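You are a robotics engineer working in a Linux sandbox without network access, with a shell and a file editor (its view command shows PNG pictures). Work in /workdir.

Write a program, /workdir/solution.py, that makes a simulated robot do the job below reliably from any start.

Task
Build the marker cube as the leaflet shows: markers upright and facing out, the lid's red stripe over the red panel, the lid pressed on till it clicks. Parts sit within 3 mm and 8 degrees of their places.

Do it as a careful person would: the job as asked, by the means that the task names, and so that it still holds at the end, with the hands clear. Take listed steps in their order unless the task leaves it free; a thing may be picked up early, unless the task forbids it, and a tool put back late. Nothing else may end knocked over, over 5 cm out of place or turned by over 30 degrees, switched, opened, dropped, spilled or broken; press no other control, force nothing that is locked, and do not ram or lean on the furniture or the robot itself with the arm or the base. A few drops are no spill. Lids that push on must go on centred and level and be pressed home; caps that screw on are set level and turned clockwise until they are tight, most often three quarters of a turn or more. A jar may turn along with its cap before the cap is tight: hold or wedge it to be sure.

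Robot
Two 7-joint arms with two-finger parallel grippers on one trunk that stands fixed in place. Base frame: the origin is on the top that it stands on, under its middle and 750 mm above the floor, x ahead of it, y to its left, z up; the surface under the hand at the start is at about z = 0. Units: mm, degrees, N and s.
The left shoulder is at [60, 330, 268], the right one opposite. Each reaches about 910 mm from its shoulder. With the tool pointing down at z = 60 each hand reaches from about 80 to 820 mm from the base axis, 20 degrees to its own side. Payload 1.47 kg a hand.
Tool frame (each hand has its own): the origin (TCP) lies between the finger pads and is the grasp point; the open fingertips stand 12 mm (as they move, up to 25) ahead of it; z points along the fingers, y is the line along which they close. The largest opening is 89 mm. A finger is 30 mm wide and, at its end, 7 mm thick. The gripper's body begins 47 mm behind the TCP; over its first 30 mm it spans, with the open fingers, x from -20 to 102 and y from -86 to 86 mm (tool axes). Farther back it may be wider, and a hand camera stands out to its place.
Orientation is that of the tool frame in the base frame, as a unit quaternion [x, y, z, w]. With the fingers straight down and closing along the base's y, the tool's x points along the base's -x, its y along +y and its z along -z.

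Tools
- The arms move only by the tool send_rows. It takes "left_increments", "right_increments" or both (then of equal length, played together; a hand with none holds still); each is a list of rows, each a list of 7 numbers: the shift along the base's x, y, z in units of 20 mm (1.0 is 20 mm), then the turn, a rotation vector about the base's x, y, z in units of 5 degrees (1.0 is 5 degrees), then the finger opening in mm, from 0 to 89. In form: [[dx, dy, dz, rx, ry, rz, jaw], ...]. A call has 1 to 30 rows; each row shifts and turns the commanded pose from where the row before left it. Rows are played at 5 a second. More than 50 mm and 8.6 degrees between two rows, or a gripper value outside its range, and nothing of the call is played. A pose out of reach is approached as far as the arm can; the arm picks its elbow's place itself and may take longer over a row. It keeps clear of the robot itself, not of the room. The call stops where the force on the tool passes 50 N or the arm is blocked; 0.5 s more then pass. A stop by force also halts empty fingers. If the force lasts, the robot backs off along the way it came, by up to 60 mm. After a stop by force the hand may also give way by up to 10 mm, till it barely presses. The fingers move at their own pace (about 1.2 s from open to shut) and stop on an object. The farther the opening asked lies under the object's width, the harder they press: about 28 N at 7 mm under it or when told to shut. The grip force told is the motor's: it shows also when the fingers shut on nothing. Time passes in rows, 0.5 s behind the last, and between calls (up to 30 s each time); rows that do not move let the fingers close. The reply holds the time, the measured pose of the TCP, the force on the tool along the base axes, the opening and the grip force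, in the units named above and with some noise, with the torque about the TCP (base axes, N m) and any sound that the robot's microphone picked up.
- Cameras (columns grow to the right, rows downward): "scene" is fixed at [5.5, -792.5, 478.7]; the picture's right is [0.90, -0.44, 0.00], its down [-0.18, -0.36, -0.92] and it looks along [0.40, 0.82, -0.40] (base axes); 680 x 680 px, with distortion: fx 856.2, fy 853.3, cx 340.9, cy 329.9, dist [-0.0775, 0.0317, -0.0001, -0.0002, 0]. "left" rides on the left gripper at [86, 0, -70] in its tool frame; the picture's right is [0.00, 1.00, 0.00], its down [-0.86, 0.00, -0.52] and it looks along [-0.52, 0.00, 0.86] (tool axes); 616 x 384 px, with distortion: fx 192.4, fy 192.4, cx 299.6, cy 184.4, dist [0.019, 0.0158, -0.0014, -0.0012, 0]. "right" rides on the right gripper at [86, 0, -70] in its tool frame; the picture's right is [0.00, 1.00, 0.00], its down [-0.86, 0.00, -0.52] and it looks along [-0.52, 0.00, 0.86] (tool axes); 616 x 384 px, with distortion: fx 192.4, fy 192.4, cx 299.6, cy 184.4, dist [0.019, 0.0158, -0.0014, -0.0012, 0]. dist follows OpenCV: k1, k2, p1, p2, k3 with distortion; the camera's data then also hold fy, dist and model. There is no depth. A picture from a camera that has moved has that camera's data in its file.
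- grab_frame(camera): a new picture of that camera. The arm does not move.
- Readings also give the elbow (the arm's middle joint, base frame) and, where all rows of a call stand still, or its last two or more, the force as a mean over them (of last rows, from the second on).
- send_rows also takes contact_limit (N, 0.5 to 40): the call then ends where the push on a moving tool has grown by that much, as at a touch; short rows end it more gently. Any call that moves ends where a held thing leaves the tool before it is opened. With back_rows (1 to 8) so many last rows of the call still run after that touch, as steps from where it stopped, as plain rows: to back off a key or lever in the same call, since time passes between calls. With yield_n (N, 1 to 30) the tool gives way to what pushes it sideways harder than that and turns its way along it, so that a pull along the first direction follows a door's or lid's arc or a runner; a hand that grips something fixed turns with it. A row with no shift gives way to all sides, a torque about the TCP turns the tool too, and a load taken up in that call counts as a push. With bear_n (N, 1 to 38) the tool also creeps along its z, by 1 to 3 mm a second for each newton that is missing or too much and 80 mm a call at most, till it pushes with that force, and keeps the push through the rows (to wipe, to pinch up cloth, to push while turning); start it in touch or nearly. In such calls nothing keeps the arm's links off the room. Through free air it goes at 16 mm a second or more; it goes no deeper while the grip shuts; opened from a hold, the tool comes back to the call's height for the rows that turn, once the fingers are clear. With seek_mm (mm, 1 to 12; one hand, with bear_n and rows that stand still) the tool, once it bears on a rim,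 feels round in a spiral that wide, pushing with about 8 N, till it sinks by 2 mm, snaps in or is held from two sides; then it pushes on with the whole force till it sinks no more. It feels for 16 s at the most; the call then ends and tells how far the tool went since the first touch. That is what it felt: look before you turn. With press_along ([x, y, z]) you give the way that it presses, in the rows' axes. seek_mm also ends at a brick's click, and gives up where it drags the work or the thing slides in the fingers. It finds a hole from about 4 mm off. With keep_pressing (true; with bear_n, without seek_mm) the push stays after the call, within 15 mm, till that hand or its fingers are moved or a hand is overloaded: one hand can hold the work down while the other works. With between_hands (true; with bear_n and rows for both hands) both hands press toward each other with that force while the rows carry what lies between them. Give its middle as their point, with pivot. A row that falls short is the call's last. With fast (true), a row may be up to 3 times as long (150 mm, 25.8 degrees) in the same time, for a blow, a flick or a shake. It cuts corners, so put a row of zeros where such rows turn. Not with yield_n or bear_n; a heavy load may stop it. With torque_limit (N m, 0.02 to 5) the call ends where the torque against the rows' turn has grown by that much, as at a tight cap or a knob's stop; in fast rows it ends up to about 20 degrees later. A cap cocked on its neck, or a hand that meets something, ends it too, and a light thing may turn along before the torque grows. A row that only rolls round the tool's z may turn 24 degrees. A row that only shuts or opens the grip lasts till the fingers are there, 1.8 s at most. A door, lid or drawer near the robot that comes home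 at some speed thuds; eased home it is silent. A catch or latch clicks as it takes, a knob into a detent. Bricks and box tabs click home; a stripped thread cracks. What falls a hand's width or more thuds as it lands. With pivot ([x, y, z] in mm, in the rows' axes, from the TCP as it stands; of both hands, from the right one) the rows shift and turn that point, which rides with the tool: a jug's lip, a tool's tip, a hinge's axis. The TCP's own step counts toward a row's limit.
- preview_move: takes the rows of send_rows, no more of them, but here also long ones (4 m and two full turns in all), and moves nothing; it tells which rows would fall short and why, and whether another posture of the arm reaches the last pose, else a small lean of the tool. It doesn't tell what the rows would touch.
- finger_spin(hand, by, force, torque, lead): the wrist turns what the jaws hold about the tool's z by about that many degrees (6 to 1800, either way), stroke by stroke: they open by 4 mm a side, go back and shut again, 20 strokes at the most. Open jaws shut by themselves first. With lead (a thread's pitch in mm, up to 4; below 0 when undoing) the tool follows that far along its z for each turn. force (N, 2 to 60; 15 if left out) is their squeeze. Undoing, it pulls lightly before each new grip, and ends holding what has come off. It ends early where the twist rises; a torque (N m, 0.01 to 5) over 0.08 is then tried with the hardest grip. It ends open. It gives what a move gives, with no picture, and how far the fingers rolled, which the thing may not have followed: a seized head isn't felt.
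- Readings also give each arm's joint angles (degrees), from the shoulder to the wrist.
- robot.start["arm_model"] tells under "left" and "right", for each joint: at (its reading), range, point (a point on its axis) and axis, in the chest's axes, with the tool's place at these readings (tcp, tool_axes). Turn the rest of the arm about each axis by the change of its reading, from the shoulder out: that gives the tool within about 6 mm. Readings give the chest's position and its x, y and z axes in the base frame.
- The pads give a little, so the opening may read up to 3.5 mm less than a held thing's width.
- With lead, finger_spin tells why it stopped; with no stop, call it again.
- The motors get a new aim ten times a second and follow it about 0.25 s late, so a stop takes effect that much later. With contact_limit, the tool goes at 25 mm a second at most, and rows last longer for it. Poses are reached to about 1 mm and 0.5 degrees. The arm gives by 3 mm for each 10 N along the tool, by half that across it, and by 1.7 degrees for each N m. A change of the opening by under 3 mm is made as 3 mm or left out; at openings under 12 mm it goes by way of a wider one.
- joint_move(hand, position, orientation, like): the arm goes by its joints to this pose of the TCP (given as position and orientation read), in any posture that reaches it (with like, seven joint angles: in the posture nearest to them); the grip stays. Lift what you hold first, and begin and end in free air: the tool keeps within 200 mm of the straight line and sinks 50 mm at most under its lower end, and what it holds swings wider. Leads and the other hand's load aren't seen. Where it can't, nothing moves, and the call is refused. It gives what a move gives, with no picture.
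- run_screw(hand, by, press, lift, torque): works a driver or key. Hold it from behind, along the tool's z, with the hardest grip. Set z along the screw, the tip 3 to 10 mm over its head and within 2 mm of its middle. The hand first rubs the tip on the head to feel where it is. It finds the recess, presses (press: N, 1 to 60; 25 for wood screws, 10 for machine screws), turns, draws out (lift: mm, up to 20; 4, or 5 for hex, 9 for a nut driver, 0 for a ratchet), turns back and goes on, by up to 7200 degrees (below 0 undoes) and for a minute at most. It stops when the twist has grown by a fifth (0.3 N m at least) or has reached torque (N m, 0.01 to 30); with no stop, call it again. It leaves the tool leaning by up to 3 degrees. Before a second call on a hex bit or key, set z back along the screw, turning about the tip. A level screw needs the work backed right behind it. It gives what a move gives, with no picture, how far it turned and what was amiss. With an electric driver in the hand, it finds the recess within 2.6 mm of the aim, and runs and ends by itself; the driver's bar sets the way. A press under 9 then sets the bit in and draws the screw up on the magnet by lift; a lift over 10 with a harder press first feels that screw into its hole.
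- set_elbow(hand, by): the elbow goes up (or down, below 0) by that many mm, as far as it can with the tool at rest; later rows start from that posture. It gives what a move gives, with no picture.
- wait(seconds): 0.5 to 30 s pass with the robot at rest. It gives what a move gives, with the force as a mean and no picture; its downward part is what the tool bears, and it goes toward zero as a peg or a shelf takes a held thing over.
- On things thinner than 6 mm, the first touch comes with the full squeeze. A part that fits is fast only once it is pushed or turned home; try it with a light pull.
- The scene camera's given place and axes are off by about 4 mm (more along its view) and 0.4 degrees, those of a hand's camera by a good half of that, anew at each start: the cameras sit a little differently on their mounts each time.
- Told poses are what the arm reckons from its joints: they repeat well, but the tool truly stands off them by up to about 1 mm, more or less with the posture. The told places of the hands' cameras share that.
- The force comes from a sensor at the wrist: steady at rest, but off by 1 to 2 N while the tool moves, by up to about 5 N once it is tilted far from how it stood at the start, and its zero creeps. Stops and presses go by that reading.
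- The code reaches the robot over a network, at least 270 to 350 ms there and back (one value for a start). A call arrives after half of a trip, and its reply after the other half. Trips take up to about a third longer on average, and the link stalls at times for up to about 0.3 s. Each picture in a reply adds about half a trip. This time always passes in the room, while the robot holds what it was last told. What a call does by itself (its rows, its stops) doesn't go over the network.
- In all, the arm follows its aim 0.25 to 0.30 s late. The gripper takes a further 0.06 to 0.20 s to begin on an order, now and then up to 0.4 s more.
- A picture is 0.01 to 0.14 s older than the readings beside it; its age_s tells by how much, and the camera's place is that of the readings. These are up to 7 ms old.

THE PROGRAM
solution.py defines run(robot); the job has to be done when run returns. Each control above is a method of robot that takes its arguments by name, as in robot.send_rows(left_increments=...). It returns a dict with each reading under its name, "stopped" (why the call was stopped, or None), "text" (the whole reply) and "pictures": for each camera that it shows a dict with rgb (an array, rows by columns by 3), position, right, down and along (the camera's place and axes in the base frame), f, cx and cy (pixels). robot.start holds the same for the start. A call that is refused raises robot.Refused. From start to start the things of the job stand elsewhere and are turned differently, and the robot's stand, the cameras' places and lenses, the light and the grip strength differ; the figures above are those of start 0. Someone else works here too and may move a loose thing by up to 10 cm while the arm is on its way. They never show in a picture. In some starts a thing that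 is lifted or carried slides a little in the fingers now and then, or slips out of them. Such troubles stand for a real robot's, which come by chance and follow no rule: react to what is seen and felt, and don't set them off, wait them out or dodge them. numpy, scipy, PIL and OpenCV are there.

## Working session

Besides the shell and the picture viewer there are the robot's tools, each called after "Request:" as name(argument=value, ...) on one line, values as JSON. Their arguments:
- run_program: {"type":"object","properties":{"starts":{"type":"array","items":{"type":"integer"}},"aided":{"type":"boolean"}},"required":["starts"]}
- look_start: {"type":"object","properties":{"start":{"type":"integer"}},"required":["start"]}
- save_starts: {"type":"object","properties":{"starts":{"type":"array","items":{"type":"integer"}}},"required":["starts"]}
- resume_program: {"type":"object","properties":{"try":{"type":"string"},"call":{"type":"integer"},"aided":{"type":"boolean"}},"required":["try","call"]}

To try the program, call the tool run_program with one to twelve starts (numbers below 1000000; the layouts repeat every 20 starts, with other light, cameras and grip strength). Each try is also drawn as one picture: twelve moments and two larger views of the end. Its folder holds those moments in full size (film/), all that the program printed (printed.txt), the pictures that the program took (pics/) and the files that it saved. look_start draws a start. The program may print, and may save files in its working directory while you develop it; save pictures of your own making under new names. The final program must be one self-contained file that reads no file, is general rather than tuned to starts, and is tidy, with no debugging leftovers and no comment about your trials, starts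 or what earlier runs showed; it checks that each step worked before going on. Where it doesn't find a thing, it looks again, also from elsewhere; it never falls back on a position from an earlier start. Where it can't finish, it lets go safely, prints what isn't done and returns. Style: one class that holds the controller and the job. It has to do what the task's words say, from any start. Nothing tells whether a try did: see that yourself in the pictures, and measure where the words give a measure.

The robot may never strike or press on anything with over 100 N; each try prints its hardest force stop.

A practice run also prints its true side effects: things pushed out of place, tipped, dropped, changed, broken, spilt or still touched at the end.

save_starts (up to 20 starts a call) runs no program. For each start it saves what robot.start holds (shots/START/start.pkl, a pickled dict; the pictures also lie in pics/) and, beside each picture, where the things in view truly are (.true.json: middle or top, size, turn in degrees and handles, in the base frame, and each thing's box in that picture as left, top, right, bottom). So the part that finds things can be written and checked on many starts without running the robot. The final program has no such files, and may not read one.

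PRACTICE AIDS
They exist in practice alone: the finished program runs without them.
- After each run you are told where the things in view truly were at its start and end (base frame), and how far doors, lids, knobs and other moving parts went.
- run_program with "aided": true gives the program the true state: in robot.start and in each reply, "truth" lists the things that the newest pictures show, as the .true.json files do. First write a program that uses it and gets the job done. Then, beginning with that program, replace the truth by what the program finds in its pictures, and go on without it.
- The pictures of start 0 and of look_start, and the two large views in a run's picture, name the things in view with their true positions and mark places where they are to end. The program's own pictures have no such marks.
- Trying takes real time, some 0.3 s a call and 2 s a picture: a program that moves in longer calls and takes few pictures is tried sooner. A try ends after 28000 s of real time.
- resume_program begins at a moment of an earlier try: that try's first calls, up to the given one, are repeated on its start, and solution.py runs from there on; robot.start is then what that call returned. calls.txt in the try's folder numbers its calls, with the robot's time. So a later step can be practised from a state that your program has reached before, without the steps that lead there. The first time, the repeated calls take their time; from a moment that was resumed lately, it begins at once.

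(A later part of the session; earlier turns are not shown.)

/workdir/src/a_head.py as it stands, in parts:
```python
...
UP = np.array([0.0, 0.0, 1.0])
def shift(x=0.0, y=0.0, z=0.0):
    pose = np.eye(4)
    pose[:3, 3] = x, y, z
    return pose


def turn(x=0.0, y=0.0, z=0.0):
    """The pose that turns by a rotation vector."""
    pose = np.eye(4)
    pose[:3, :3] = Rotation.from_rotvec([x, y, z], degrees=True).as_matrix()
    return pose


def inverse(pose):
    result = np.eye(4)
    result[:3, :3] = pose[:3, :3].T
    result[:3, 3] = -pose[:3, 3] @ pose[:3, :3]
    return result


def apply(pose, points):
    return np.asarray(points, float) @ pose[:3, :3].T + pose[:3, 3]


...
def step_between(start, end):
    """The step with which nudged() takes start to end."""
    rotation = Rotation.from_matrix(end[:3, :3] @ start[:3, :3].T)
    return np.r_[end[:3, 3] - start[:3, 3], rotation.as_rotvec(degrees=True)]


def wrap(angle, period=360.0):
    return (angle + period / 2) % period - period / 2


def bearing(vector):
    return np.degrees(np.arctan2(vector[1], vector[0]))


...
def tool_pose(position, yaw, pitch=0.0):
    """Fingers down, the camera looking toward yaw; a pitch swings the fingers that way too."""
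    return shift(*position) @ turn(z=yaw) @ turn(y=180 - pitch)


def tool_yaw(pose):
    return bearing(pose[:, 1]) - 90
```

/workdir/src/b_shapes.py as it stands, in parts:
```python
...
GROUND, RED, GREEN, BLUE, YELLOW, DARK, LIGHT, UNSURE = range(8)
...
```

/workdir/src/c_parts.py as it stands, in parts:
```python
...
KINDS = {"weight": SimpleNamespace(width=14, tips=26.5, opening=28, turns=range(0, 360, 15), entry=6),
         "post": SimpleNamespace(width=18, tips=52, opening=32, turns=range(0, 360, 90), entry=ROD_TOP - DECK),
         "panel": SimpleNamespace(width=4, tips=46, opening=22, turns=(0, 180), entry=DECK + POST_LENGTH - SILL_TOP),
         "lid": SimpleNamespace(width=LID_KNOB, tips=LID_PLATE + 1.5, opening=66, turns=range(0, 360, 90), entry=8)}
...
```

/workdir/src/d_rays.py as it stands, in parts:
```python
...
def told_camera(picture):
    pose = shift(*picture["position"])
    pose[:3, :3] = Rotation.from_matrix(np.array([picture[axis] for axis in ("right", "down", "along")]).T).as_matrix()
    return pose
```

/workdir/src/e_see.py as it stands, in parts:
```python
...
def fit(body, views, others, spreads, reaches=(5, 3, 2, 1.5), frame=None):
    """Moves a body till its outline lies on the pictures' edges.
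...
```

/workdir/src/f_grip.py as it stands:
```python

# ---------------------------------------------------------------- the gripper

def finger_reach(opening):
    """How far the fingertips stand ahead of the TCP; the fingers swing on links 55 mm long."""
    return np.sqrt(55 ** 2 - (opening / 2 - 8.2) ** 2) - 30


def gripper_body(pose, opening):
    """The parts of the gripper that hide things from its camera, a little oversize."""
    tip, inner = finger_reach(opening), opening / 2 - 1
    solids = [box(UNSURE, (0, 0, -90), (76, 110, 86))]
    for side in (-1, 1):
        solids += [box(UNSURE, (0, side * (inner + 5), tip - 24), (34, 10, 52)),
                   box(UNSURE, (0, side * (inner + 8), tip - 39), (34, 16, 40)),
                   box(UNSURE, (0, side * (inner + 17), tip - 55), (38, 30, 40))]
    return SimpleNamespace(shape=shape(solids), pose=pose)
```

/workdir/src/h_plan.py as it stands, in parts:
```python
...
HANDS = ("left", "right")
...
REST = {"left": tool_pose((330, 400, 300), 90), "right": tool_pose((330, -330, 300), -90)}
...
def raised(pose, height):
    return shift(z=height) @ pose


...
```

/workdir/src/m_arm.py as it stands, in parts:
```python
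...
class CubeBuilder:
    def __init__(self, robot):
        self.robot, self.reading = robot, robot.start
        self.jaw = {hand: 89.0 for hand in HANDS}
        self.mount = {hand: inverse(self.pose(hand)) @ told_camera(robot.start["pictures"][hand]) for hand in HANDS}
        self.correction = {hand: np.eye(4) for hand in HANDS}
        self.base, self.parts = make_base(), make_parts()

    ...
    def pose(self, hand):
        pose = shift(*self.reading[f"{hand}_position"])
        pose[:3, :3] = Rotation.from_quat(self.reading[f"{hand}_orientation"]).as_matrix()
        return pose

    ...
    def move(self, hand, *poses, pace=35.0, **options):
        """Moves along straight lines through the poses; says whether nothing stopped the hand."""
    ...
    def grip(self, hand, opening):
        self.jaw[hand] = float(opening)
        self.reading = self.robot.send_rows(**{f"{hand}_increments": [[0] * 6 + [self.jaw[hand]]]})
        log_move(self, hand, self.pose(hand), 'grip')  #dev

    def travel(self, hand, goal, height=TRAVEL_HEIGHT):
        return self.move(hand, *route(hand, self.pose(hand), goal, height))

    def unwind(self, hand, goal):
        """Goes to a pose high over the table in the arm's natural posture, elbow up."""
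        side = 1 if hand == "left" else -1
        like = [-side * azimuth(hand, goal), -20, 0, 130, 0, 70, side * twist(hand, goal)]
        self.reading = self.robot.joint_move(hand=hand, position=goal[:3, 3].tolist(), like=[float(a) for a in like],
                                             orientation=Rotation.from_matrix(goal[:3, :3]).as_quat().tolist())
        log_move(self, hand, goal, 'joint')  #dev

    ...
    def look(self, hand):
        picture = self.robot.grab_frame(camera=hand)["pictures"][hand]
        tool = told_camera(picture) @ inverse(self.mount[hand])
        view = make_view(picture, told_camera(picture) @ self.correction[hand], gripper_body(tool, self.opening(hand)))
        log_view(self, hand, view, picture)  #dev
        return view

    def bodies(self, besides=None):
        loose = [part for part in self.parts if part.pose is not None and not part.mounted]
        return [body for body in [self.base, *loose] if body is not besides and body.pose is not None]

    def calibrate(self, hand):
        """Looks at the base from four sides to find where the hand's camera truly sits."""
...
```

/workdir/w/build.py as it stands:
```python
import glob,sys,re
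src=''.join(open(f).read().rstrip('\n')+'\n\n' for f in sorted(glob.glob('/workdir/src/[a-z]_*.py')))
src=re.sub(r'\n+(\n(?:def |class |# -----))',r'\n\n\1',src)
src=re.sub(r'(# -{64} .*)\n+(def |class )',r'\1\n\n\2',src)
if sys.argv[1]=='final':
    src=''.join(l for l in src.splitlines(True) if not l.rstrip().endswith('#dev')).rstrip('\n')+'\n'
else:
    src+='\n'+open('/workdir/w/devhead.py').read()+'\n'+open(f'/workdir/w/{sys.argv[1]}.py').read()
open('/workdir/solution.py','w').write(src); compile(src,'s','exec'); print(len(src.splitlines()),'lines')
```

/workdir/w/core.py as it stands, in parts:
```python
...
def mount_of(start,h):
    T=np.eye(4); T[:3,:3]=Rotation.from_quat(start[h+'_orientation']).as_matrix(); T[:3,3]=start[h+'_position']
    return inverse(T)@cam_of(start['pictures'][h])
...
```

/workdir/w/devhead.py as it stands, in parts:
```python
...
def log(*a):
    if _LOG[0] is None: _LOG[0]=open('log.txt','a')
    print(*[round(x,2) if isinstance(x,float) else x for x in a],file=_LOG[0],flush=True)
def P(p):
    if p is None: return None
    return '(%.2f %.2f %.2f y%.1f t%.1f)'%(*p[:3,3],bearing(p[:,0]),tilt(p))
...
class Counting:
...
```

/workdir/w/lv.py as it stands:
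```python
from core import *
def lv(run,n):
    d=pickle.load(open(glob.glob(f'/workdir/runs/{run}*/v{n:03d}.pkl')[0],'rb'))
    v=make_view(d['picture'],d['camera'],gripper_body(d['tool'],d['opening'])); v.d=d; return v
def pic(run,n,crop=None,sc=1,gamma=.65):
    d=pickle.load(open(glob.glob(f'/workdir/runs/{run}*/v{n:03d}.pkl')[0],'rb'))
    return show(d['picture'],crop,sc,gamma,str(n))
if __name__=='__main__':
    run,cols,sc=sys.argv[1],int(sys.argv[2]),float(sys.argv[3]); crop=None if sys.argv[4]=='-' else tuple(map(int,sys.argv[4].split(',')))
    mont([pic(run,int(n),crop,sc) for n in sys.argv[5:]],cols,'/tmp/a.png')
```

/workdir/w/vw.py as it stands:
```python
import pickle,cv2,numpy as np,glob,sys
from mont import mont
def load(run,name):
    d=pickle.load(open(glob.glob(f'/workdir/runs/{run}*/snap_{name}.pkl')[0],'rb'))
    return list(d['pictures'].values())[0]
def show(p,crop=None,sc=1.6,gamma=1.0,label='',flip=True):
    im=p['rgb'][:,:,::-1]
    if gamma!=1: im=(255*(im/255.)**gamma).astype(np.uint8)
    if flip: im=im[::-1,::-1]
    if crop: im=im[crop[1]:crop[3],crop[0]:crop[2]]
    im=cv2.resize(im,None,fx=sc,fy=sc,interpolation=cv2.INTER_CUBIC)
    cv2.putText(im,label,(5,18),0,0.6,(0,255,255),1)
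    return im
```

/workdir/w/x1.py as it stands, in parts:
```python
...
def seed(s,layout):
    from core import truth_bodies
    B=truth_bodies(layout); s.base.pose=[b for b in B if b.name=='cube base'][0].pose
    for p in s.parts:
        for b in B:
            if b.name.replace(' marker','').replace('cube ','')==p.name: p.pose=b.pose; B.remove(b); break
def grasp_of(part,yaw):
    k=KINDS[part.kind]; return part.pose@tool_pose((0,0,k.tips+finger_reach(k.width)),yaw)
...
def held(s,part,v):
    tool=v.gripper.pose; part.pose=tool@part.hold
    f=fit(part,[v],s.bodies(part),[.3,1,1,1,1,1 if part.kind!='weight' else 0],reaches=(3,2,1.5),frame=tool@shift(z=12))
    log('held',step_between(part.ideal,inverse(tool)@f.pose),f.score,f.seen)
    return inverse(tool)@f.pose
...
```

```bash
cd /workdir; python - <<'E'
s=open('src/m_arm.py').read()
s=s.replace("""        self.mount = {hand: inverse(self.pose(hand)) @ told_camera(robot.start["pictures"][hand]) for hand in HANDS}
""","""        self.offset = {hand: np.zeros(3) for hand in HANDS}
""")
s=s.replace("""        pose = shift(*self.reading[f"{hand}_position"])
""","""        \"\"\"The hand's pose, in the same frame as the places that its camera is told to have.\"\"\"
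        pose = shift(*(self.reading[f"{hand}_position"] + self.offset[hand]))
""")
s=s.replace("""        tool = told_camera(picture) @ inverse(self.mount[hand])
""","""        tool = told_camera(picture) @ inverse(CAMERA_MOUNT)
        self.offset[hand] += 0.25 * (tool - self.pose(hand))[:3, 3]
""")
open('src/m_arm.py','w').write(s)
s=open('src/f_grip.py').read()
s=s.replace("""def finger_reach""","""CAMERA_MOUNT = shift(85.8, 0, -70.7) @ turn(y=-31.1) @ turn(z=90)


def finger_reach""",1)
open('src/f_grip.py','w').write(s)
E
cd w; python - <<'E'
from core import *
for h in HANDS:
    A=[]
    for s in range(20):
        st=pickle.load(open(f'/workdir/shots/{s}/start.pkl','rb')); A.append(step_between(CAMERA_MOUNT,mount_of(st,h)))
    print(np.mean(A,0).round(3))
E
cat > x2.py <<'E'
exec(open('/workdir/w/x1.py').read().split('def run')[0])
def run(robot):
    import os
    s=CubeBuilder(Counting(robot)); seed(s,int(os.getcwd().split('start')[-1])%20)
    h='left'; p=s.pose(h); s.move(h,raised(p,340-p[2,3])); s.unwind(h,REST[h])
    for part in s.parts[:3]:
        log('====',part.name); k=KINDS['weight']
        yaw=min(k.turns,key=lambda y:abs(wrap(tool_yaw(grasp_of(part,y))-(90 if part.colour==DARK else 170))))
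        s.jaw[h]=28.
        for i in range(5):
            g=grasp_of(part,yaw); s.travel(h,raised(g,30),130); v=s.look(h)
            f=fit(part,[v],s.bodies(part),[10,10,0,0,0,0]); part.pose=f.pose; log('fit',P(f.pose),f.score)
            if f.score<.6: break
            g=raised(grasp_of(part,yaw),[0,2,0,2,0][i]); s.move(h,g,contact_limit=8); s.grip(h,[4,4,0,0,4][i])
            ok=s.move(h,raised(g,30),pace=10) and s.move(h,raised(g,80),raised(g,10)); log('LIFT',ok)
            if ok: s.move(h,raised(g,-2),contact_limit=3)
            s.grip(h,28)
E
python build.py x2
```

```text
[ 0.08  0.32 -0.46  0.01 -0.03  0.01]
[-0.06 -0.13 -0.02  0.01 -0.05  0.01]
701 lines
```

Request:
run_program(starts=[1,2,11,21], aided=true)

```text
start 1: the program ran to its end; ended at 117 s after 70 calls; force stops 0; side effects: none; picture: runs/008_start1/film.png
truly, at the start (base frame, mm): cube base middle [283.0, -71.0, 51.0], turned 93.0 degrees; brass weight middle [354.0, 236.0, 28.0], turned -71.0 degrees; brass weight middle [319.0, 295.0, 28.0], turned -126.0 degrees; steel weight middle [226.0, 175.0, 28.0], turned -67.0 degrees; corner post middle [400.0, 374.0, 48.0], turned -90.0 degrees; corner post middle [400.0, 318.0, 48.0], turned -90.0 degrees; corner post middle [400.0, 262.0, 48.0], turned -90.0 degrees; corner post middle [400.0, 206.0, 48.0], turned -90.0 degrees; red marker panel middle [370.0, -358.0, 45.0], turned -90.0 degrees; blue marker panel middle [260.0, -358.0, 45.0], turned -90.0 degrees; green marker panel middle [425.0, -358.0, 45.0], turned -90.0 degrees; yellow marker panel middle [315.0, -358.0, 45.0], turned -90.0 degrees; cube lid middle [308.0, -215.0, 19.0], turned -19.0 degrees; leaflet middle [575.0, 0.0, 133.0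], turned -90.0 degrees; kitting board middle [340.0, -290.0, 11.0], turned -90.0 degrees; kitting board middle [340.0, 290.0, 10.0], turned -90.0 degrees
truly, at the end (base frame, mm): cube base middle [283.0, -71.0, 51.0], turned 93.0 degrees; brass weight middle [355.0, 241.0, 28.0], turned -72.0 degrees; brass weight middle [319.0, 297.0, 28.0], turned -127.0 degrees; steel weight middle [227.0, 176.0, 28.0], turned -67.0 degrees; corner post middle [400.0, 374.0, 48.0], turned -90.0 degrees; corner post middle [400.0, 318.0, 48.0], turned -90.0 degrees; corner post middle [400.0, 262.0, 48.0], turned -90.0 degrees; corner post middle [400.0, 206.0, 48.0], turned -90.0 degrees; red marker panel middle [370.0, -358.0, 45.0], turned -90.0 degrees; blue marker panel middle [260.0, -358.0, 45.0], turned -90.0 degrees; green marker panel middle [425.0, -358.0, 45.0], turned -90.0 degrees; yellow marker panel middle [315.0, -358.0, 45.0], turned -90.0 degrees; cube lid middle [308.0, -215.0, 19.0], turned -19.0 degrees; kitting board middle [340.0, 290.0, 10.0], turned -90.0 degrees; kitting board middle [340.0, -290.0, 11.0], turned -90.0 degrees; leaflet middle [575.0, 0.0, 133.0], turned -90.0 degrees

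start 2: the program ran to its end; ended at 203 s after 122 calls; force stops 0; side effects: none; picture: runs/008_start2/film.png
truly, at the start (base frame, mm): cube base middle [364.0, -50.0, 51.0], turned 86.0 degrees; brass weight middle [437.0, 236.0, 28.0], turned 65.0 degrees; brass weight middle [327.0, 284.0, 28.0], turned -31.0 degrees; steel weight middle [207.0, 122.0, 28.0], turned -75.0 degrees; corner post middle [376.0, 311.0, 48.0], turned -87.0 degrees; corner post middle [379.0, 255.0, 48.0], turned -87.0 degrees; corner post middle [381.0, 199.0, 48.0], turned -87.0 degrees; corner post middle [384.0, 143.0, 48.0], turned -87.0 degrees; red marker panel middle [370.0, -408.0, 45.0], turned -90.0 degrees; blue marker panel middle [260.0, -408.0, 45.0], turned -90.0 degrees; green marker panel middle [425.0, -408.0, 45.0], turned -90.0 degrees; yellow marker panel middle [315.0, -408.0, 45.0], turned -90.0 degrees; cube lid middle [333.0, -223.0, 19.0], turned 83.0 degrees; leaflet middle [575.0, -50.0, 133.0], turned -90.0 degrees; kitting board middle [340.0, -340.0, 11.0], turned -90.0 degrees; kitting board middle [320.0, 224.0, 10.0], turned -87.0 degrees
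truly, at the end (base frame, mm): cube base middle [364.0, -50.0, 51.0], turned 86.0 degrees; brass weight middle [438.0, 249.0, 28.0], turned 65.0 degrees; brass weight middle [333.0, 297.0, 28.0], turned -31.0 degrees; steel weight middle [222.0, 122.0, 28.0], turned -75.0 degrees; corner post middle [376.0, 311.0, 48.0], turned -87.0 degrees; corner post middle [379.0, 255.0, 48.0], turned -87.0 degrees; corner post middle [381.0, 199.0, 48.0], turned -87.0 degrees; corner post middle [384.0, 143.0, 48.0], turned -87.0 degrees; red marker panel middle [370.0, -408.0, 45.0], turned -90.0 degrees; blue marker panel middle [260.0, -408.0, 45.0], turned -90.0 degrees; green marker panel middle [425.0, -408.0, 45.0], turned -90.0 degrees; yellow marker panel middle [315.0, -408.0, 45.0], turned -90.0 degrees; cube lid middle [333.0, -223.0, 19.0], turned 83.0 degrees; kitting board middle [320.0, 224.0, 10.0], turned -87.0 degrees; kitting board middle [340.0, -340.0, 11.0], turned -90.0 degrees; leaflet middle [575.0, -50.0, 133.0], turned -90.0 degrees

start 11: the program ran to its end; ended at 16 s after 8 calls; force stops 0; side effects: none; picture: runs/008_start11/film.png
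truly, at the start (base frame, mm): cube base middle [335.0, -38.0, 51.0], turned 92.0 degrees; brass weight middle [285.0, 412.0, 28.0], turned 127.0 degrees; brass weight middle [443.0, 299.0, 28.0], turned 18.0 degrees; steel weight middle [267.0, 287.0, 28.0], turned -108.0 degrees; corner post middle [392.0, 391.0, 48.0], turned -90.0 degrees; corner post middle [393.0, 335.0, 48.0], turned -90.0 degrees; corner post middle [393.0, 279.0, 48.0], turned -90.0 degrees; corner post middle [393.0, 223.0, 48.0], turned -90.0 degrees; red marker panel middle [370.0, -358.0, 45.0], turned -90.0 degrees; blue marker panel middle [260.0, -358.0, 45.0], turned -90.0 degrees; green marker panel middle [425.0, -358.0, 45.0], turned -90.0 degrees; yellow marker panel middle [315.0, -358.0, 45.0], turned -90.0 degrees; cube lid middle [311.0, -199.0, 19.0], turned 100.0 degrees; leaflet middle [575.0, 0.0, 133.0], turned -90.0 degrees; kitting board middle [340.0, -290.0, 11.0], turned -90.0 degrees; kitting board middle [333.0, 307.0, 10.0], turned -90.0 degrees
truly, at the end (base frame, mm): cube base middle [335.0, -38.0, 51.0], turned 92.0 degrees; brass weight middle [285.0, 412.0, 28.0], turned 127.0 degrees; brass weight middle [443.0, 299.0, 28.0], turned 18.0 degrees; steel weight middle [267.0, 287.0, 28.0], turned -108.0 degrees; corner post middle [392.0, 391.0, 48.0], turned -90.0 degrees; corner post middle [393.0, 335.0, 48.0], turned -90.0 degrees; corner post middle [393.0, 279.0, 48.0], turned -90.0 degrees; corner post middle [393.0, 223.0, 48.0], turned -90.0 degrees; red marker panel middle [370.0, -358.0, 45.0], turned -90.0 degrees; blue marker panel middle [260.0, -358.0, 45.0], turned -90.0 degrees; green marker panel middle [425.0, -358.0, 45.0],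 turned -90.0 degrees; yellow marker panel middle [315.0, -358.0, 45.0], turned -90.0 degrees; cube lid middle [311.0, -199.0, 19.0], turned 100.0 degrees; kitting board middle [333.0, 307.0, 10.0], turned -90.0 degrees; small white box middle [531.0, 401.0, 34.0], turned -90.0 degrees; leaflet middle [575.0, 0.0, 133.0], turned -90.0 degrees
truly, parts that move: table scale tare button slides from 0 (shut) to 2 (open) mm: -0 at the start, -0 to -0 on the way, -0 at the end

start 21: the program ran to its end; ended at 140 s after 84 calls; force stops 0; side effects: none; picture: runs/008_start21/film.png
truly, at the start (base frame, mm): cube base middle [283.0, -71.0, 51.0], turned 93.0 degrees; brass weight middle [354.0, 236.0, 28.0], turned -71.0 degrees; brass weight middle [319.0, 295.0, 28.0], turned -126.0 degrees; steel weight middle [226.0, 175.0, 28.0], turned -67.0 degrees; corner post middle [400.0, 374.0, 48.0], turned -90.0 degrees; corner post middle [400.0, 318.0, 48.0], turned -90.0 degrees; corner post middle [400.0, 262.0, 48.0], turned -90.0 degrees; corner post middle [400.0, 206.0, 48.0], turned -90.0 degrees; red marker panel middle [370.0, -358.0, 45.0], turned -90.0 degrees; blue marker panel middle [260.0, -358.0, 45.0], turned -90.0 degrees; green marker panel middle [425.0, -358.0, 45.0], turned -90.0 degrees; yellow marker panel middle [315.0, -358.0, 45.0], turned -90.0 degrees; cube lid middle [308.0, -215.0, 19.0], turned -19.0 degrees; leaflet middle [575.0, 0.0, 133.0], turned -90.0 degrees; kitting board middle [340.0, 290.0, 10.0], turned -90.0 degrees; kitting board middle [340.0, -290.0, 11.0], turned -90.0 degrees
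truly, at the end (base frame, mm): cube base middle [283.0, -71.0, 51.0], turned 93.0 degrees; brass weight middle [355.0, 237.0, 28.0], turned -72.0 degrees; brass weight middle [261.0, 271.0, 28.0], turned -130.0 degrees; steel weight middle [227.0, 176.0, 28.0], turned -65.0 degrees; corner post middle [400.0, 374.0, 48.0], turned -90.0 degrees; corner post middle [400.0, 318.0, 48.0], turned -90.0 degrees; corner post middle [400.0, 262.0, 48.0], turned -90.0 degrees; corner post middle [400.0, 206.0, 48.0], turned -90.0 degrees; red marker panel middle [370.0, -358.0, 45.0], turned -90.0 degrees; blue marker panel middle [260.0, -358.0, 45.0], turned -90.0 degrees; green marker panel middle [425.0, -358.0, 45.0], turned -90.0 degrees; yellow marker panel middle [315.0, -358.0, 45.0], turned -90.0 degrees; cube lid middle [308.0, -215.0, 19.0], turned -19.0 degrees; kitting board middle [340.0, 290.0, 10.0], turned -90.0 degrees; kitting board middle [340.0, -290.0, 11.0], turned -90.0 degrees; small white box middle [531.0, 401.0, 34.0], turned -90.0 degrees
```

```bash
cd /workdir; for s in 1 2 21 11; do echo "## $s"; grep -E "====|^fit|LIFT|left the tool" runs/008_start$s/log.txt | sed -E 's/ J \[[^]]*\]//; s/  +/ /g; s/; the comm.*//' | cut -c1-150 | tr '\n' ';' | sed 's/====/\n/g'; echo; done; cd w; python lv.py 008_start11 3 1 - 1 2 3
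```

```text
## 1

 brass weight;fit (353.31 236.18 8.00 y-71.0 t0.0) 0.69;LIFT True;fit (353.59 237.17 8.00 y-71.0 t0.0) 0.71;LIFT True;fit (354.20 238.02 8.00 y-71.0 t0.0) 0.64;LIFT True;fit (354.13 239.28 8.00 y-71.0 t0.0) 0.64;LIFT True;fit (354.97 240.19 8.00 y-71.0 t0.0) 0.64;LIFT True;
 brass weight;fit (318.45 294.71 8.00 y-126.0 t0.0) 0.88;LIFT True;fit (318.11 295.64 8.00 y-126.0 t0.0) 0.75;LIFT True;fit (319.09 296.03 8.00 y-126.0 t0.0) 0.59;
 steel weight;fit (226.25 173.01 8.00 y-67.0 t0.0) 0.67;LIFT True;fit (226.56 173.56 8.00 y-67.0 t0.0) 0.56;
## 2

 brass weight;fit (436.66 238.14 8.00 y65.0 t0.0) 0.98;LIFT True;fit (436.38 240.44 8.00 y65.0 t0.0) 0.98;LIFT True;fit (437.49 242.75 8.00 y65.0 t0.0) 0.96;LIFT True;fit (437.99 245.90 8.00 y65.0 t0.0) 0.98;LIFT True;fit (437.33 248.82 8.00 y65.0 t0.0) 0.98;LIFT True;
 brass weight;fit (328.03 286.29 8.00 y-31.0 t0.0) 0.93;LIFT True;fit (328.79 289.07 8.00 y-31.0 t0.0) 0.93;LIFT True;fit (330.20 291.79 8.00 y-31.0 t0.0) 0.98;LIFT True;fit (331.11 294.05 8.00 y-31.0 t0.0) 0.98;LIFT True;fit (331.83 297.18 8.00 y-31.0 t0.0) 0.97;LIFT True;
 steel weight;fit (209.24 122.14 8.00 y-75.0 t0.0) 1.0;LIFT True;fit (212.71 120.88 8.00 y-75.0 t0.0) 1.0;LIFT True;fit (215.34 121.78 8.00 y-75.0 t0.0) 0.98;LIFT True;fit (217.84 121.65 8.00 y-75.0 t0.0) 0.96;LIFT True;fit (221.14 121.69 8.00 y-75.0 t0.0) 0.95;LIFT True;
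## 21

 brass weight;fit (352.12 236.60 8.00 y-71.0 t0.0) 0.97;LIFT True;fit (353.00 237.22 8.00 y-71.0 t0.0) 0.95;LIFT True;fit (352.67 236.90 8.00 y-71.0 t0.0) 0.93;LIFT True;fit (352.59 237.12 8.00 y-71.0 t0.0) 0.91;LIFT True;fit (352.72 237.79 8.00 y-71.0 t0.0) 0.97;LIFT True;
 brass weight;fit (319.00 295.00 8.00 y-126.0 t0.0) 0.0;
 steel weight;fit (225.28 175.70 8.00 y-67.0 t0.0) 0.81;LIFT True;fit (225.40 176.05 8.00 y-67.0 t0.0) 0.79;LIFT True;fit (225.92 175.52 8.00 y-67.0 t0.0) 0.88;LIFT True;fit (225.60 175.94 8.00 y-67.0 t0.0) 0.68;LIFT True;fit (226.19 175.99 8.00 y-67.0 t0.0) 0.74;LIFT True;
## 11

 brass weight;fit (286.37 407.64 8.00 y127.0 t0.0) 0.41;
 brass weight;fit (444.04 295.65 8.00 y18.0 t0.0) 0.48;
 steel weight;fit (264.66 285.37 8.00 y-108.0 t0.0) 0.45;
```

View /tmp/a.png

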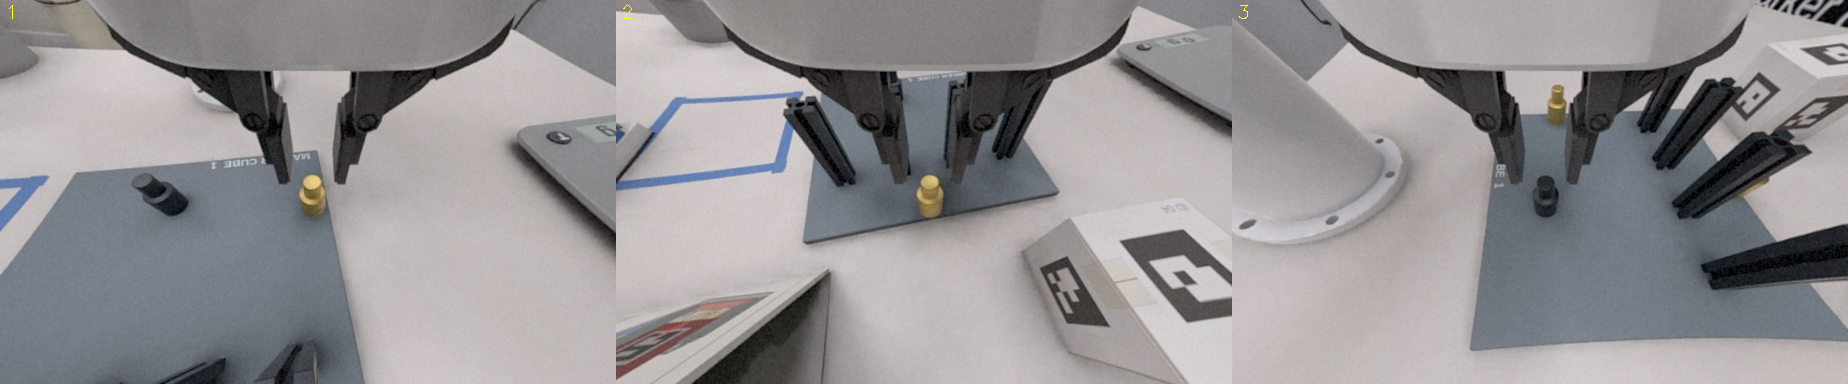

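```bash
cd /workdir
cat > w/x3.py <<'E'
exec(open('/workdir/w/x1.py').read().split('def run')[0])
def run(robot):
    import os
    s=CubeBuilder(Counting(robot)); seed(s,8)
    for h in HANDS:
        p=s.pose(h); s.move(h,raised(p,340-p[2,3]))
    for h in HANDS: s.unwind(h,REST[h])
    s.calibrate('right'); s.travel('right',REST['right']); s.calibrate('left')
    part=s.parts[1]; h='left'
    G=lambda: tool_pose(apply(part.pose,[0,0,11])*[1,1,0]+UP*(4+25),bearing(part.pose[:,2]))
    s.jaw[h]=38.; s.travel(h,raised(G(),90)@shift(x=-60)); v=[s.look(h)]
    f=fit(part,v,s.bodies(part),[10,10,0,0,0,10]); part.pose=f.pose; log('fit',f.pose,f.score)
    s.move(h,raised(G(),90),raised(G(),30)); v.append(s.look(h))
    f=fit(part,v,s.bodies(part),[10,10,1,0,0,10]); part.pose=f.pose; log('fit',f.pose,f.score)
    s.move(h,G(),contact_limit=6); s.grip(h,10); v=s.look(h); part.hold=inverse(s.pose(h))@part.pose; part.ideal=part.hold
    s.move(h,raised(G(),30),pace=10)
    goal=tool_pose((300,120,230),90,-90)
    s.travel(h,tool_pose((300,120,230),90)); s.move(h,tool_pose((300,120,230),90,-45)); s.move(h,goal); held(s,part,s.look(h))
    part.pose=s.pose(h)@part.hold; log(part.pose)
    t='right'; k=KINDS['weight']; s.jaw[t]=28.
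    g=lambda: tool_pose(apply(part.pose,[0,0,27.5+25]),90)
    log(robot.grab_frame(camera='scene')['text'][:10])
    s.travel(t,tool_pose((300,-60,330),90,40)); s.look(t)
    s.travel(t,tool_pose((150,180,300),0,45)); s.look(t); s.look(h)
    s.travel(t,raised(g(),70)@shift(x=-60),300); v=[s.look(t)]
    f=fit(part,v,[gripper_body(s.pose(h),22)],[5,5,1,1,1,0]); part.pose=f.pose; log('fit',f.pose,f.score)
    s.move(t,raised(g(),70),raised(g(),22)); v.append(s.look(t))
    f=fit(part,v,[gripper_body(s.pose(h),22)],[5,5,1,1,1,0]); part.pose=f.pose; log('fit',f.pose,f.score)
    s.move(t,g(),contact_limit=6); s.grip(t,4); s.look(t); s.look(h); robot.grab_frame(camera='scene'); s.grip(h,40)
    s.move(h,s.pose(h)@shift(z=-50)); s.look(t); s.look(h)
    s.move(h,tool_pose((300,250,250),90,-45),tool_pose((300,330,250),90,0))
E
python w/build.py x3
```

```text
715 lines
```

Request:
run_program(starts=[8], aided=true)

```text
start 8: the program ran to its end; ended at 108 s after 55 calls; force stops 1, the hardest at 59 N; side effects: none; picture: runs/009_start8/film.png
truly, at the start (base frame, mm): cube base middle [331.0, 71.0, 51.0], turned -25.0 degrees; brass weight middle [363.0, 312.0, 28.0], turned -3.0 degrees; brass weight middle [297.0, 482.0, 11.0], turned 179.0 degrees; steel weight middle [268.0, 330.0, 28.0], turned -56.0 degrees; corner post middle [400.0, 424.0, 48.0], turned -90.0 degrees; corner post middle [400.0, 368.0, 48.0], turned -90.0 degrees; corner post middle [400.0, 312.0, 48.0], turned -90.0 degrees; corner post middle [400.0, 256.0, 48.0], turned -90.0 degrees; red marker panel middle [370.0, -308.0, 45.0], turned -90.0 degrees; blue marker panel middle [260.0, -308.0, 45.0], turned -90.0 degrees; green marker panel middle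 [425.0, -308.0, 45.0], turned -90.0 degrees; yellow marker panel middle [315.0, -308.0, 45.0], turned -90.0 degrees; cube lid middle [316.0, -175.0, 19.0], turned 104.0 degrees; kitting board middle [340.0, 340.0, 10.0], turned -90.0 degrees; leaflet middle [575.0, 50.0, 133.0], turned -90.0 degrees; kitting board middle [340.0, -240.0, 11.0], turned -90.0 degrees
truly, at the end (base frame, mm): cube base middle [331.0, 71.0, 51.0], turned -25.0 degrees; brass weight middle [363.0, 312.0, 28.0], turned -3.0 degrees; brass weight middle [436.0, 124.0, 11.0], turned 99.0 degrees; steel weight middle [268.0, 330.0, 28.0], turned -56.0 degrees; corner post middle [401.0, 424.0, 48.0], turned -90.0 degrees; corner post middle [401.0, 368.0, 48.0], turned -90.0 degrees; corner post middle [400.0, 312.0, 48.0], turned -90.0 degrees; corner post middle [400.0, 256.0, 48.0], turned -90.0 degrees; red marker panel middle [370.0, -308.0, 45.0], turned -90.0 degrees; blue marker panel middle [260.0, -308.0, 45.0], turned -90.0 degrees; green marker panel middle [425.0, -308.0, 45.0], turned -90.0 degrees; yellow marker panel middle [315.0, -308.0, 45.0], turned -90.0 degrees; cube lid middle [316.0, -175.0, 19.0], turned 104.0 degrees; kitting board middle [340.0, 340.0, 10.0], turned -90.0 degrees; leaflet middle [575.0, 50.0, 133.0], turned -90.0 degrees; small white box middle [531.0, 451.0, 34.0], turned -90.0 degrees
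truly, parts that move: table scale tare button slides from 0 (shut) to 2 (open) mm: -0 at the start, -0 to -0 on the way, -0 at the end
```

```bash
cd /workdir; sed -n '/calibrate left/,$p' runs/009_start8/log.txt | sed -E 's/  +/ /g; s/; the comm.*//' | cut -c1-230; cd w; python lv.py 009 3 1 - 11 12 13 14 15 16 17 18 19
```

```text
calibrate left [-0.02 2.91 -2.76 0.01 -0.1 0.01] (330.78 72.16 0.00 y-25.4 t0.0) 0.99
 mv22 l t50 [297.2 532.4 117.7] y89 e [-0.4 0.1 -1.1 -0.1 0.1 0.1] F [-0.3 0.6 0.1] o 37.6 0.1 J [-2, -26, -40, 157, -23, 47, -114] 
 view 9 left
fit [[ -1. -0. 0.03 296.02]
 [ 0.03 -0. 1. 463.64]
 [ 0. 1. 0. 11. ]
 [ 0. 0. 0. 1. ]] 0.84
 mv24 l t52 [296.2 473.4 58.5] y89 e [ 0.1 -0.5 -0.2 -0.1 0.1 0.1] F [0.1 0.5 0.2] o 37.6 0.0 J [1, -21, -37, 167, -24, 32, -106] 
 view 10 left
fit [[ -1. -0. 0.02 296.54]
 [ 0.02 -0. 1. 463.79]
 [ 0. 1. 0. 9.81]
 [ 0. 0. 0. 1. ]] 0.75
 mv26 l t55 [296.9 473.6 32.2] y89 e [ 0.3 -0.3 3.5 -0.2 0.1 -0.5] F [-1.1 0.6 1.5] o 37.6 0.0 J [4, -13, -40, 167, -20, 24, -109] {'contact_limit': 6} stopped in row 1 (left hand): the force on the tool changed by as much as was 
 mv27 l t57 [296.5 474.2 33. ] y89 e [0. 0. 0. 0. 0. 0.] F [-0.5 0.4 2.9] o 21.7 27.6 J [3, -13, -40, 167, -21, 24, -109] grip 
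 view 11 left
 mv29 l t59 [297. 474. 57.9] y89 e [ 0.4 0.2 -0.8 0.3 -0.2 0. ] F [-0.1 0.9 -0.9] o 21.7 27.0 J [0, -20, -37, 167, -24, 32, -105] 
 mv30 l t64 [299.7 118.9 229.6] y-270 e [-0.1 -0.1 -0.1 -0.1 0.1 0.2] F [ 0. 0.4 -0.7] o 21.7 27.0 J [25, -31, 14, 144, 8, 66, -56] 
 mv31 l t66 [299. 119.3 228.9] y-270 e [-0.8 0.3 -0.8 0. -0.1 0.3] F [ 1.2 -0.7 1.2] o 21.7 26.4 J [35, -47, -16, 165, 40, 49, -92] 
 mv32 l t69 [299. 117.8 229.4] y90 e [-0.8 -1.2 -0.3 -0.1 0. -0.1] F [ 0.7 -2. 2. ] o 21.7 26.8 J [59, -39, -70, 168, 66, 62, -145] 
 view 12 left
held [-0.15 -0.2 -0.24 0.04 0.15 -0. ] 0.72 43
[[ -1. 0. -0.01 299.28]
 [ 0. 1. 0. 95.25]
 [ 0.01 0. -1. 241.31]
 [ 0. 0. 0. 1. ]]
taken
 mv34 r t75 [301.2 -59.4 330.1] y-270 e [ 1. 0.4 0.2 -0.3 0.2 0.1] F [1. 0.2 0.2] o 27.9 0.1 J [-123, 46, 160, 149, 21, 50, 119] 
 view 13 right
 mv36 r t83 [187.5 121.1 307.2] y-65 e [ 37.3 -59.1 7.4 0.5 0.9 -65.4] F [-0.2 -0.1 -1. ] o 27.9 0.1 J [-74, -35, 149, 65, -11, 119, -44] 
 mv37 r t86 [149. 181.2 299.5] y-0 e [-1.2 1. -0.3 -0.2 -0. -0.2] F [-0.2 0.8 -2.3] o 27.9 0.0 J [-53, -11, 149, 103, -40, 78, -72] 
 view 14 right
 view 15 left
 mv40 r t89 [173.2 176.9 298.7] y-44 e [-125.7 21.4 40.2 19.2 -43.8 -127.7] F [ 0.3 0.3 -1.7] o 27.9 0.0 J [-66, -34, 144, 69, -12, 104, -58] 
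 mv41 r t90 [172.9 176.8 298.8] y-44 e [-126. 21.3 40.3 19.2 -43.7 -127.7] F [-0.2 0.4 -1.5] o 27.9 0.1 J [-66, -34, 144, 69, -12, 104, -58] 
 view 16 right
fit [[ -1. 0. -0.01 300.18]
 [ 0. 1. 0. 94.7 ]
 [ 0.01 0. -1. 241.41]
 [ 0. 0. 0. 1. ]] 0.0
 mv43 r t96 [292.3 104.2 244.7] y-269 e [-7.7 9.1 34.1 2.2 0.6 1.2] F [-0.7 -1.6 5.3] o 29.3 0.0 J [-14, 50, 100, 108, -48, 83, -175] stopped in row 19 (left hand): the force on the tool passed its limit at 59 N (the readings are 
 view 17 right
fit [[ -1. 0. -0.01 301.75]
 [ 0. 1. 0. 93.39]
 [ 0.01 0. -1. 241.3 ]
 [ 0. 0. 0. 1. ]] 0.42
 mv45 r t98 [293. 104.6 243.2] y-269 e [-8.5 10.8 54.7 2.2 0.4 1.5] F [-0.1 -0.8 4.9] o 29.3 0.1 J [-13, 50, 99, 108, -49, 83, -175] {'contact_limit': 6} stopped in row 1 (right hand): the force on the tool changed by as much as w
 mv46 r t99 [289.5 105.4 246.3] y-269 e [0. 0. 0. 0. 0. 0.] F [-4.4 -0.2 9.5] o 6.5 6.0 J [-13, 49, 100, 108, -48, 83, -175] grip 
 view 18 right
 view 19 left
 mv49 l t102 [306.1 124.8 211.1] y-269 e [0. 0. 0. 0. 0. 0.] F [10.5 -2.9 -3.2] o 38.4 0.0 J [60, -36, -72, 168, 66, 61, -148] grip ('heard', 'thud')
 mv50 l t104 [300.2 174.1 213.5] y-269 e [-4.9 -0.6 0.2 -0.2 0.2 -0.5] F [ 0.8 -2. 3.2] o 40.1 0.1 J [49, -36, -75, 166, 53, 69, -143] 
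 view 20 right
 view 21 left
 mv53 l t108 [299.9 328.2 249.7] y-270 e [-0.1 -1. 0.3 -0. -0.2 0.1] F [0. 0.6 0.2] o 40.1 0.2 J [8, -50, -6, 152, -4, 77, -85] 
```

View /tmp/a.png

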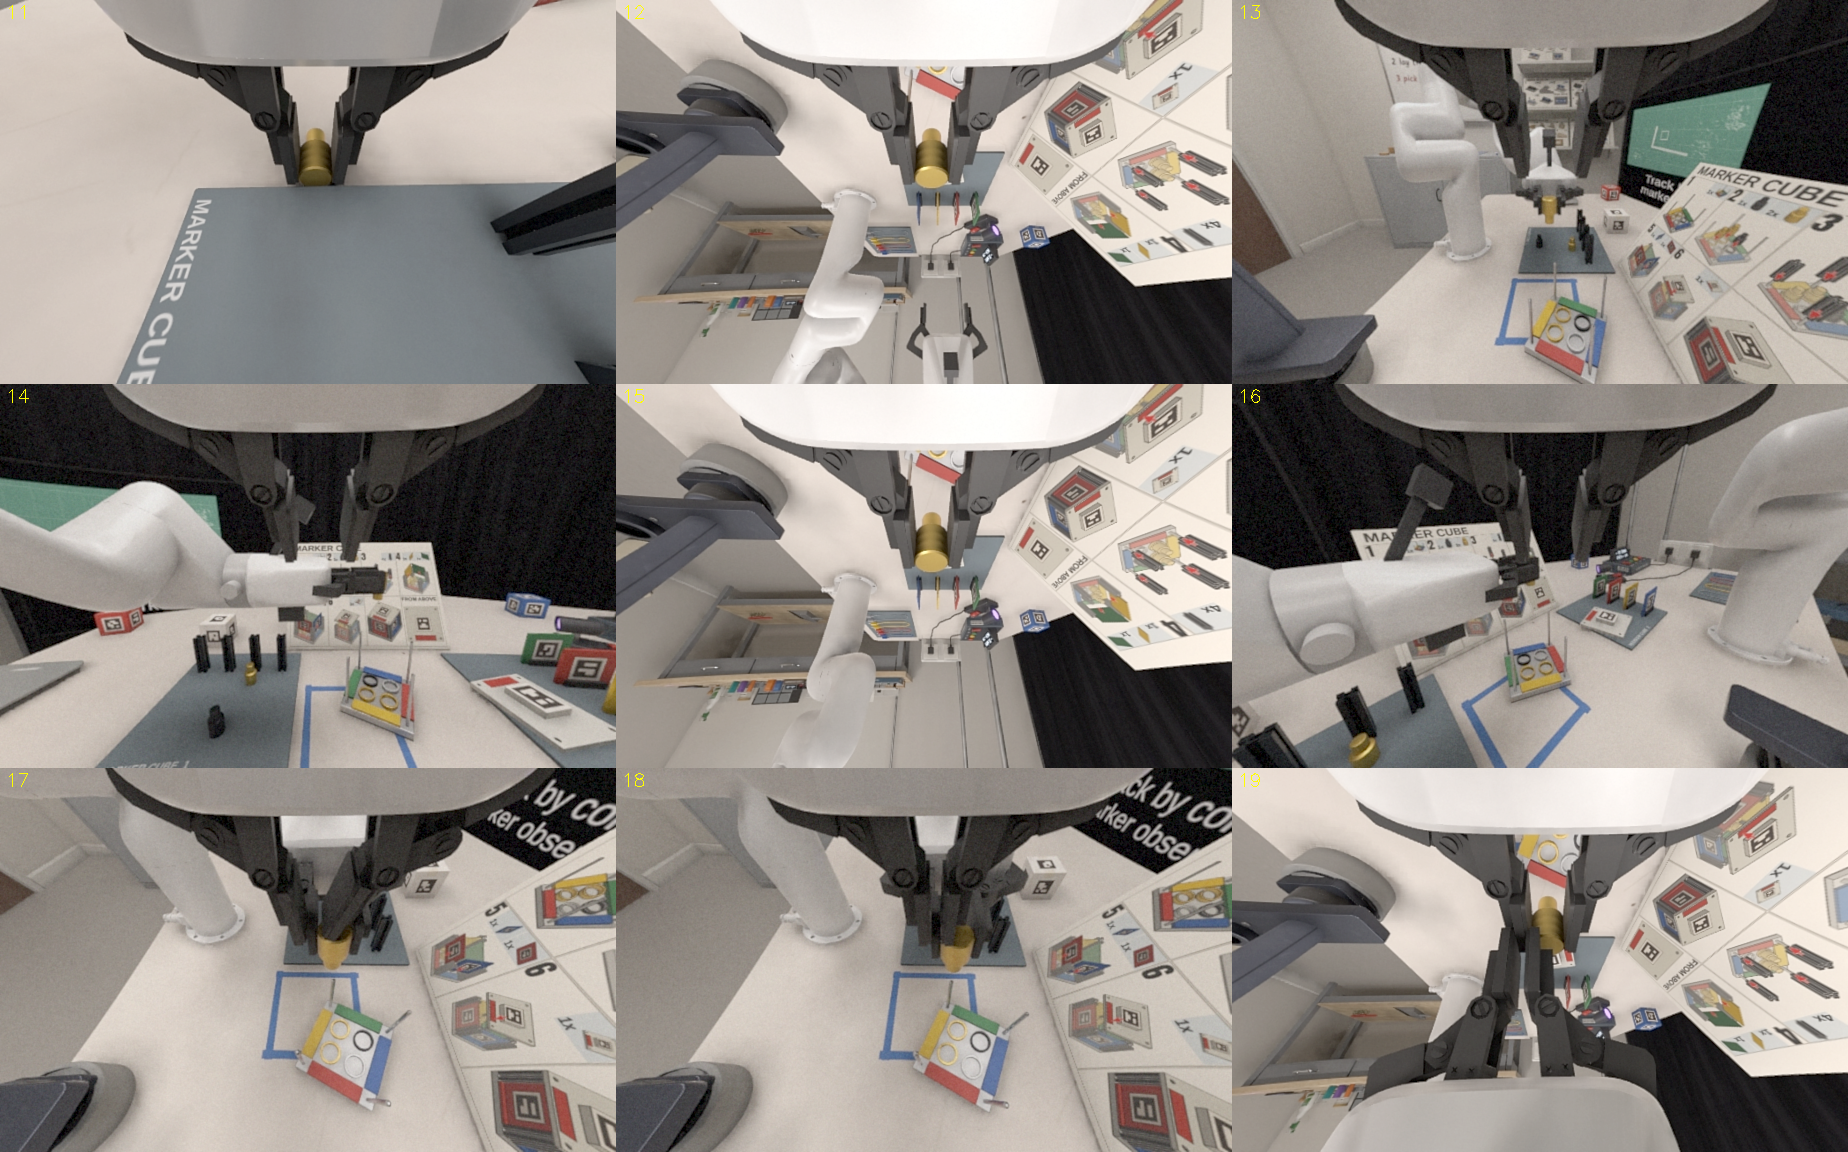

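```bash
cd /workdir
cat > w/x4.py <<'E'
def run(robot):
    s=CubeBuilder(Counting(robot))
    for h in HANDS:
        p=s.pose(h); s.move(h,raised(p,340-p[2,3]))
    for y,x in ((120,330),(0,330),(-120,330),(0,250)):
      for foot in (1,0):
        log('====',x,y,foot)
        for h in HANDS: s.unwind(h,REST[h])
        part=shift(x,y,160)@turn(x=45)
        give=part@(tool_pose((0,18,11),-90,90) if foot else tool_pose((0,18,11),90,-90))
        take=part@tool_pose((0,0,53),180)
        s.jaw={'left':22.,'right':28.}
        s.travel('left',tool_pose((300,450,160),90 if foot else 200),160)
        s.travel('left',tool_pose(give[:3,3],tool_yaw(give)),160); s.move('left',give); log(s.reading['left_elbow'])
        hov=take@shift(z=-70)
        s.travel('right',tool_pose((take@shift(z=-150))[:3,3],180),160)
        s.move('right',take@shift(z=-150)); log(s.reading['right_elbow'])
        s.move('right',hov@shift(x=-50),contact_limit=8)
        if y==120: s.look('right')
        s.move('right',hov,take,contact_limit=6); log(s.reading['right_elbow'])
        if y==120: s.look('right'); s.look('left')
        s.move('left',give@shift(z=-60),contact_limit=6)
        s.travel('left',REST['left']); s.travel('right',REST['right'])
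E
python w/build.py x4
```

```text
707 lines
```

Request:
run_program(starts=[8], aided=true)

```text
start 8: the program ran to its end; ended at 335 s after 104 calls; force stops 0; side effects: none; picture: runs/010_start8/film.png
truly, at the start (base frame, mm): cube base middle [331.0, 71.0, 51.0], turned -25.0 degrees; brass weight middle [363.0, 312.0, 28.0], turned -3.0 degrees; brass weight middle [297.0, 482.0, 11.0], turned 179.0 degrees; steel weight middle [268.0, 330.0, 28.0], turned -56.0 degrees; corner post middle [400.0, 424.0, 48.0], turned -90.0 degrees; corner post middle [400.0, 368.0, 48.0], turned -90.0 degrees; corner post middle [400.0, 312.0, 48.0], turned -90.0 degrees; corner post middle [400.0, 256.0, 48.0], turned -90.0 degrees; red marker panel middle [370.0, -308.0, 45.0], turned -90.0 degrees; blue marker panel middle [260.0, -308.0, 45.0], turned -90.0 degrees; green marker panel middle [425.0, -308.0, 45.0], turned -90.0 degrees; yellow marker panel middle [315.0, -308.0, 45.0], turned -90.0 degrees; cube lid middle [316.0, -175.0, 19.0], turned 104.0 degrees; kitting board middle [340.0, 340.0, 10.0], turned -90.0 degrees; leaflet middle [575.0, 50.0, 133.0], turned -90.0 degrees; kitting board middle [340.0, -240.0, 11.0], turned -90.0 degrees
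truly, at the end (base frame, mm): cube base middle [331.0, 71.0, 51.0], turned -25.0 degrees; brass weight middle [363.0, 312.0, 28.0], turned -3.0 degrees; brass weight middle [297.0, 482.0, 11.0], turned 179.0 degrees; steel weight middle [268.0, 330.0, 28.0], turned -56.0 degrees; corner post middle [400.0, 424.0, 48.0], turned -90.0 degrees; corner post middle [400.0, 368.0, 48.0], turned -90.0 degrees; corner post middle [400.0, 312.0, 48.0], turned -90.0 degrees; corner post middle [400.0, 256.0, 48.0], turned -90.0 degrees; red marker panel middle [370.0, -308.0, 45.0], turned -90.0 degrees; blue marker panel middle [260.0, -308.0, 45.0], turned -90.0 degrees; green marker panel middle [425.0, -308.0, 45.0], turned -90.0 degrees; yellow marker panel middle [315.0, -308.0, 45.0], turned -90.0 degrees; cube lid middle [316.0, -175.0, 19.0], turned 104.0 degrees; kitting board middle [340.0, 340.0, 10.0], turned -90.0 degrees; kitting board middle [340.0, -240.0, 11.0], turned -90.0 degrees; small white box middle [531.0, 451.0, 34.0], turned -90.0 degrees
```

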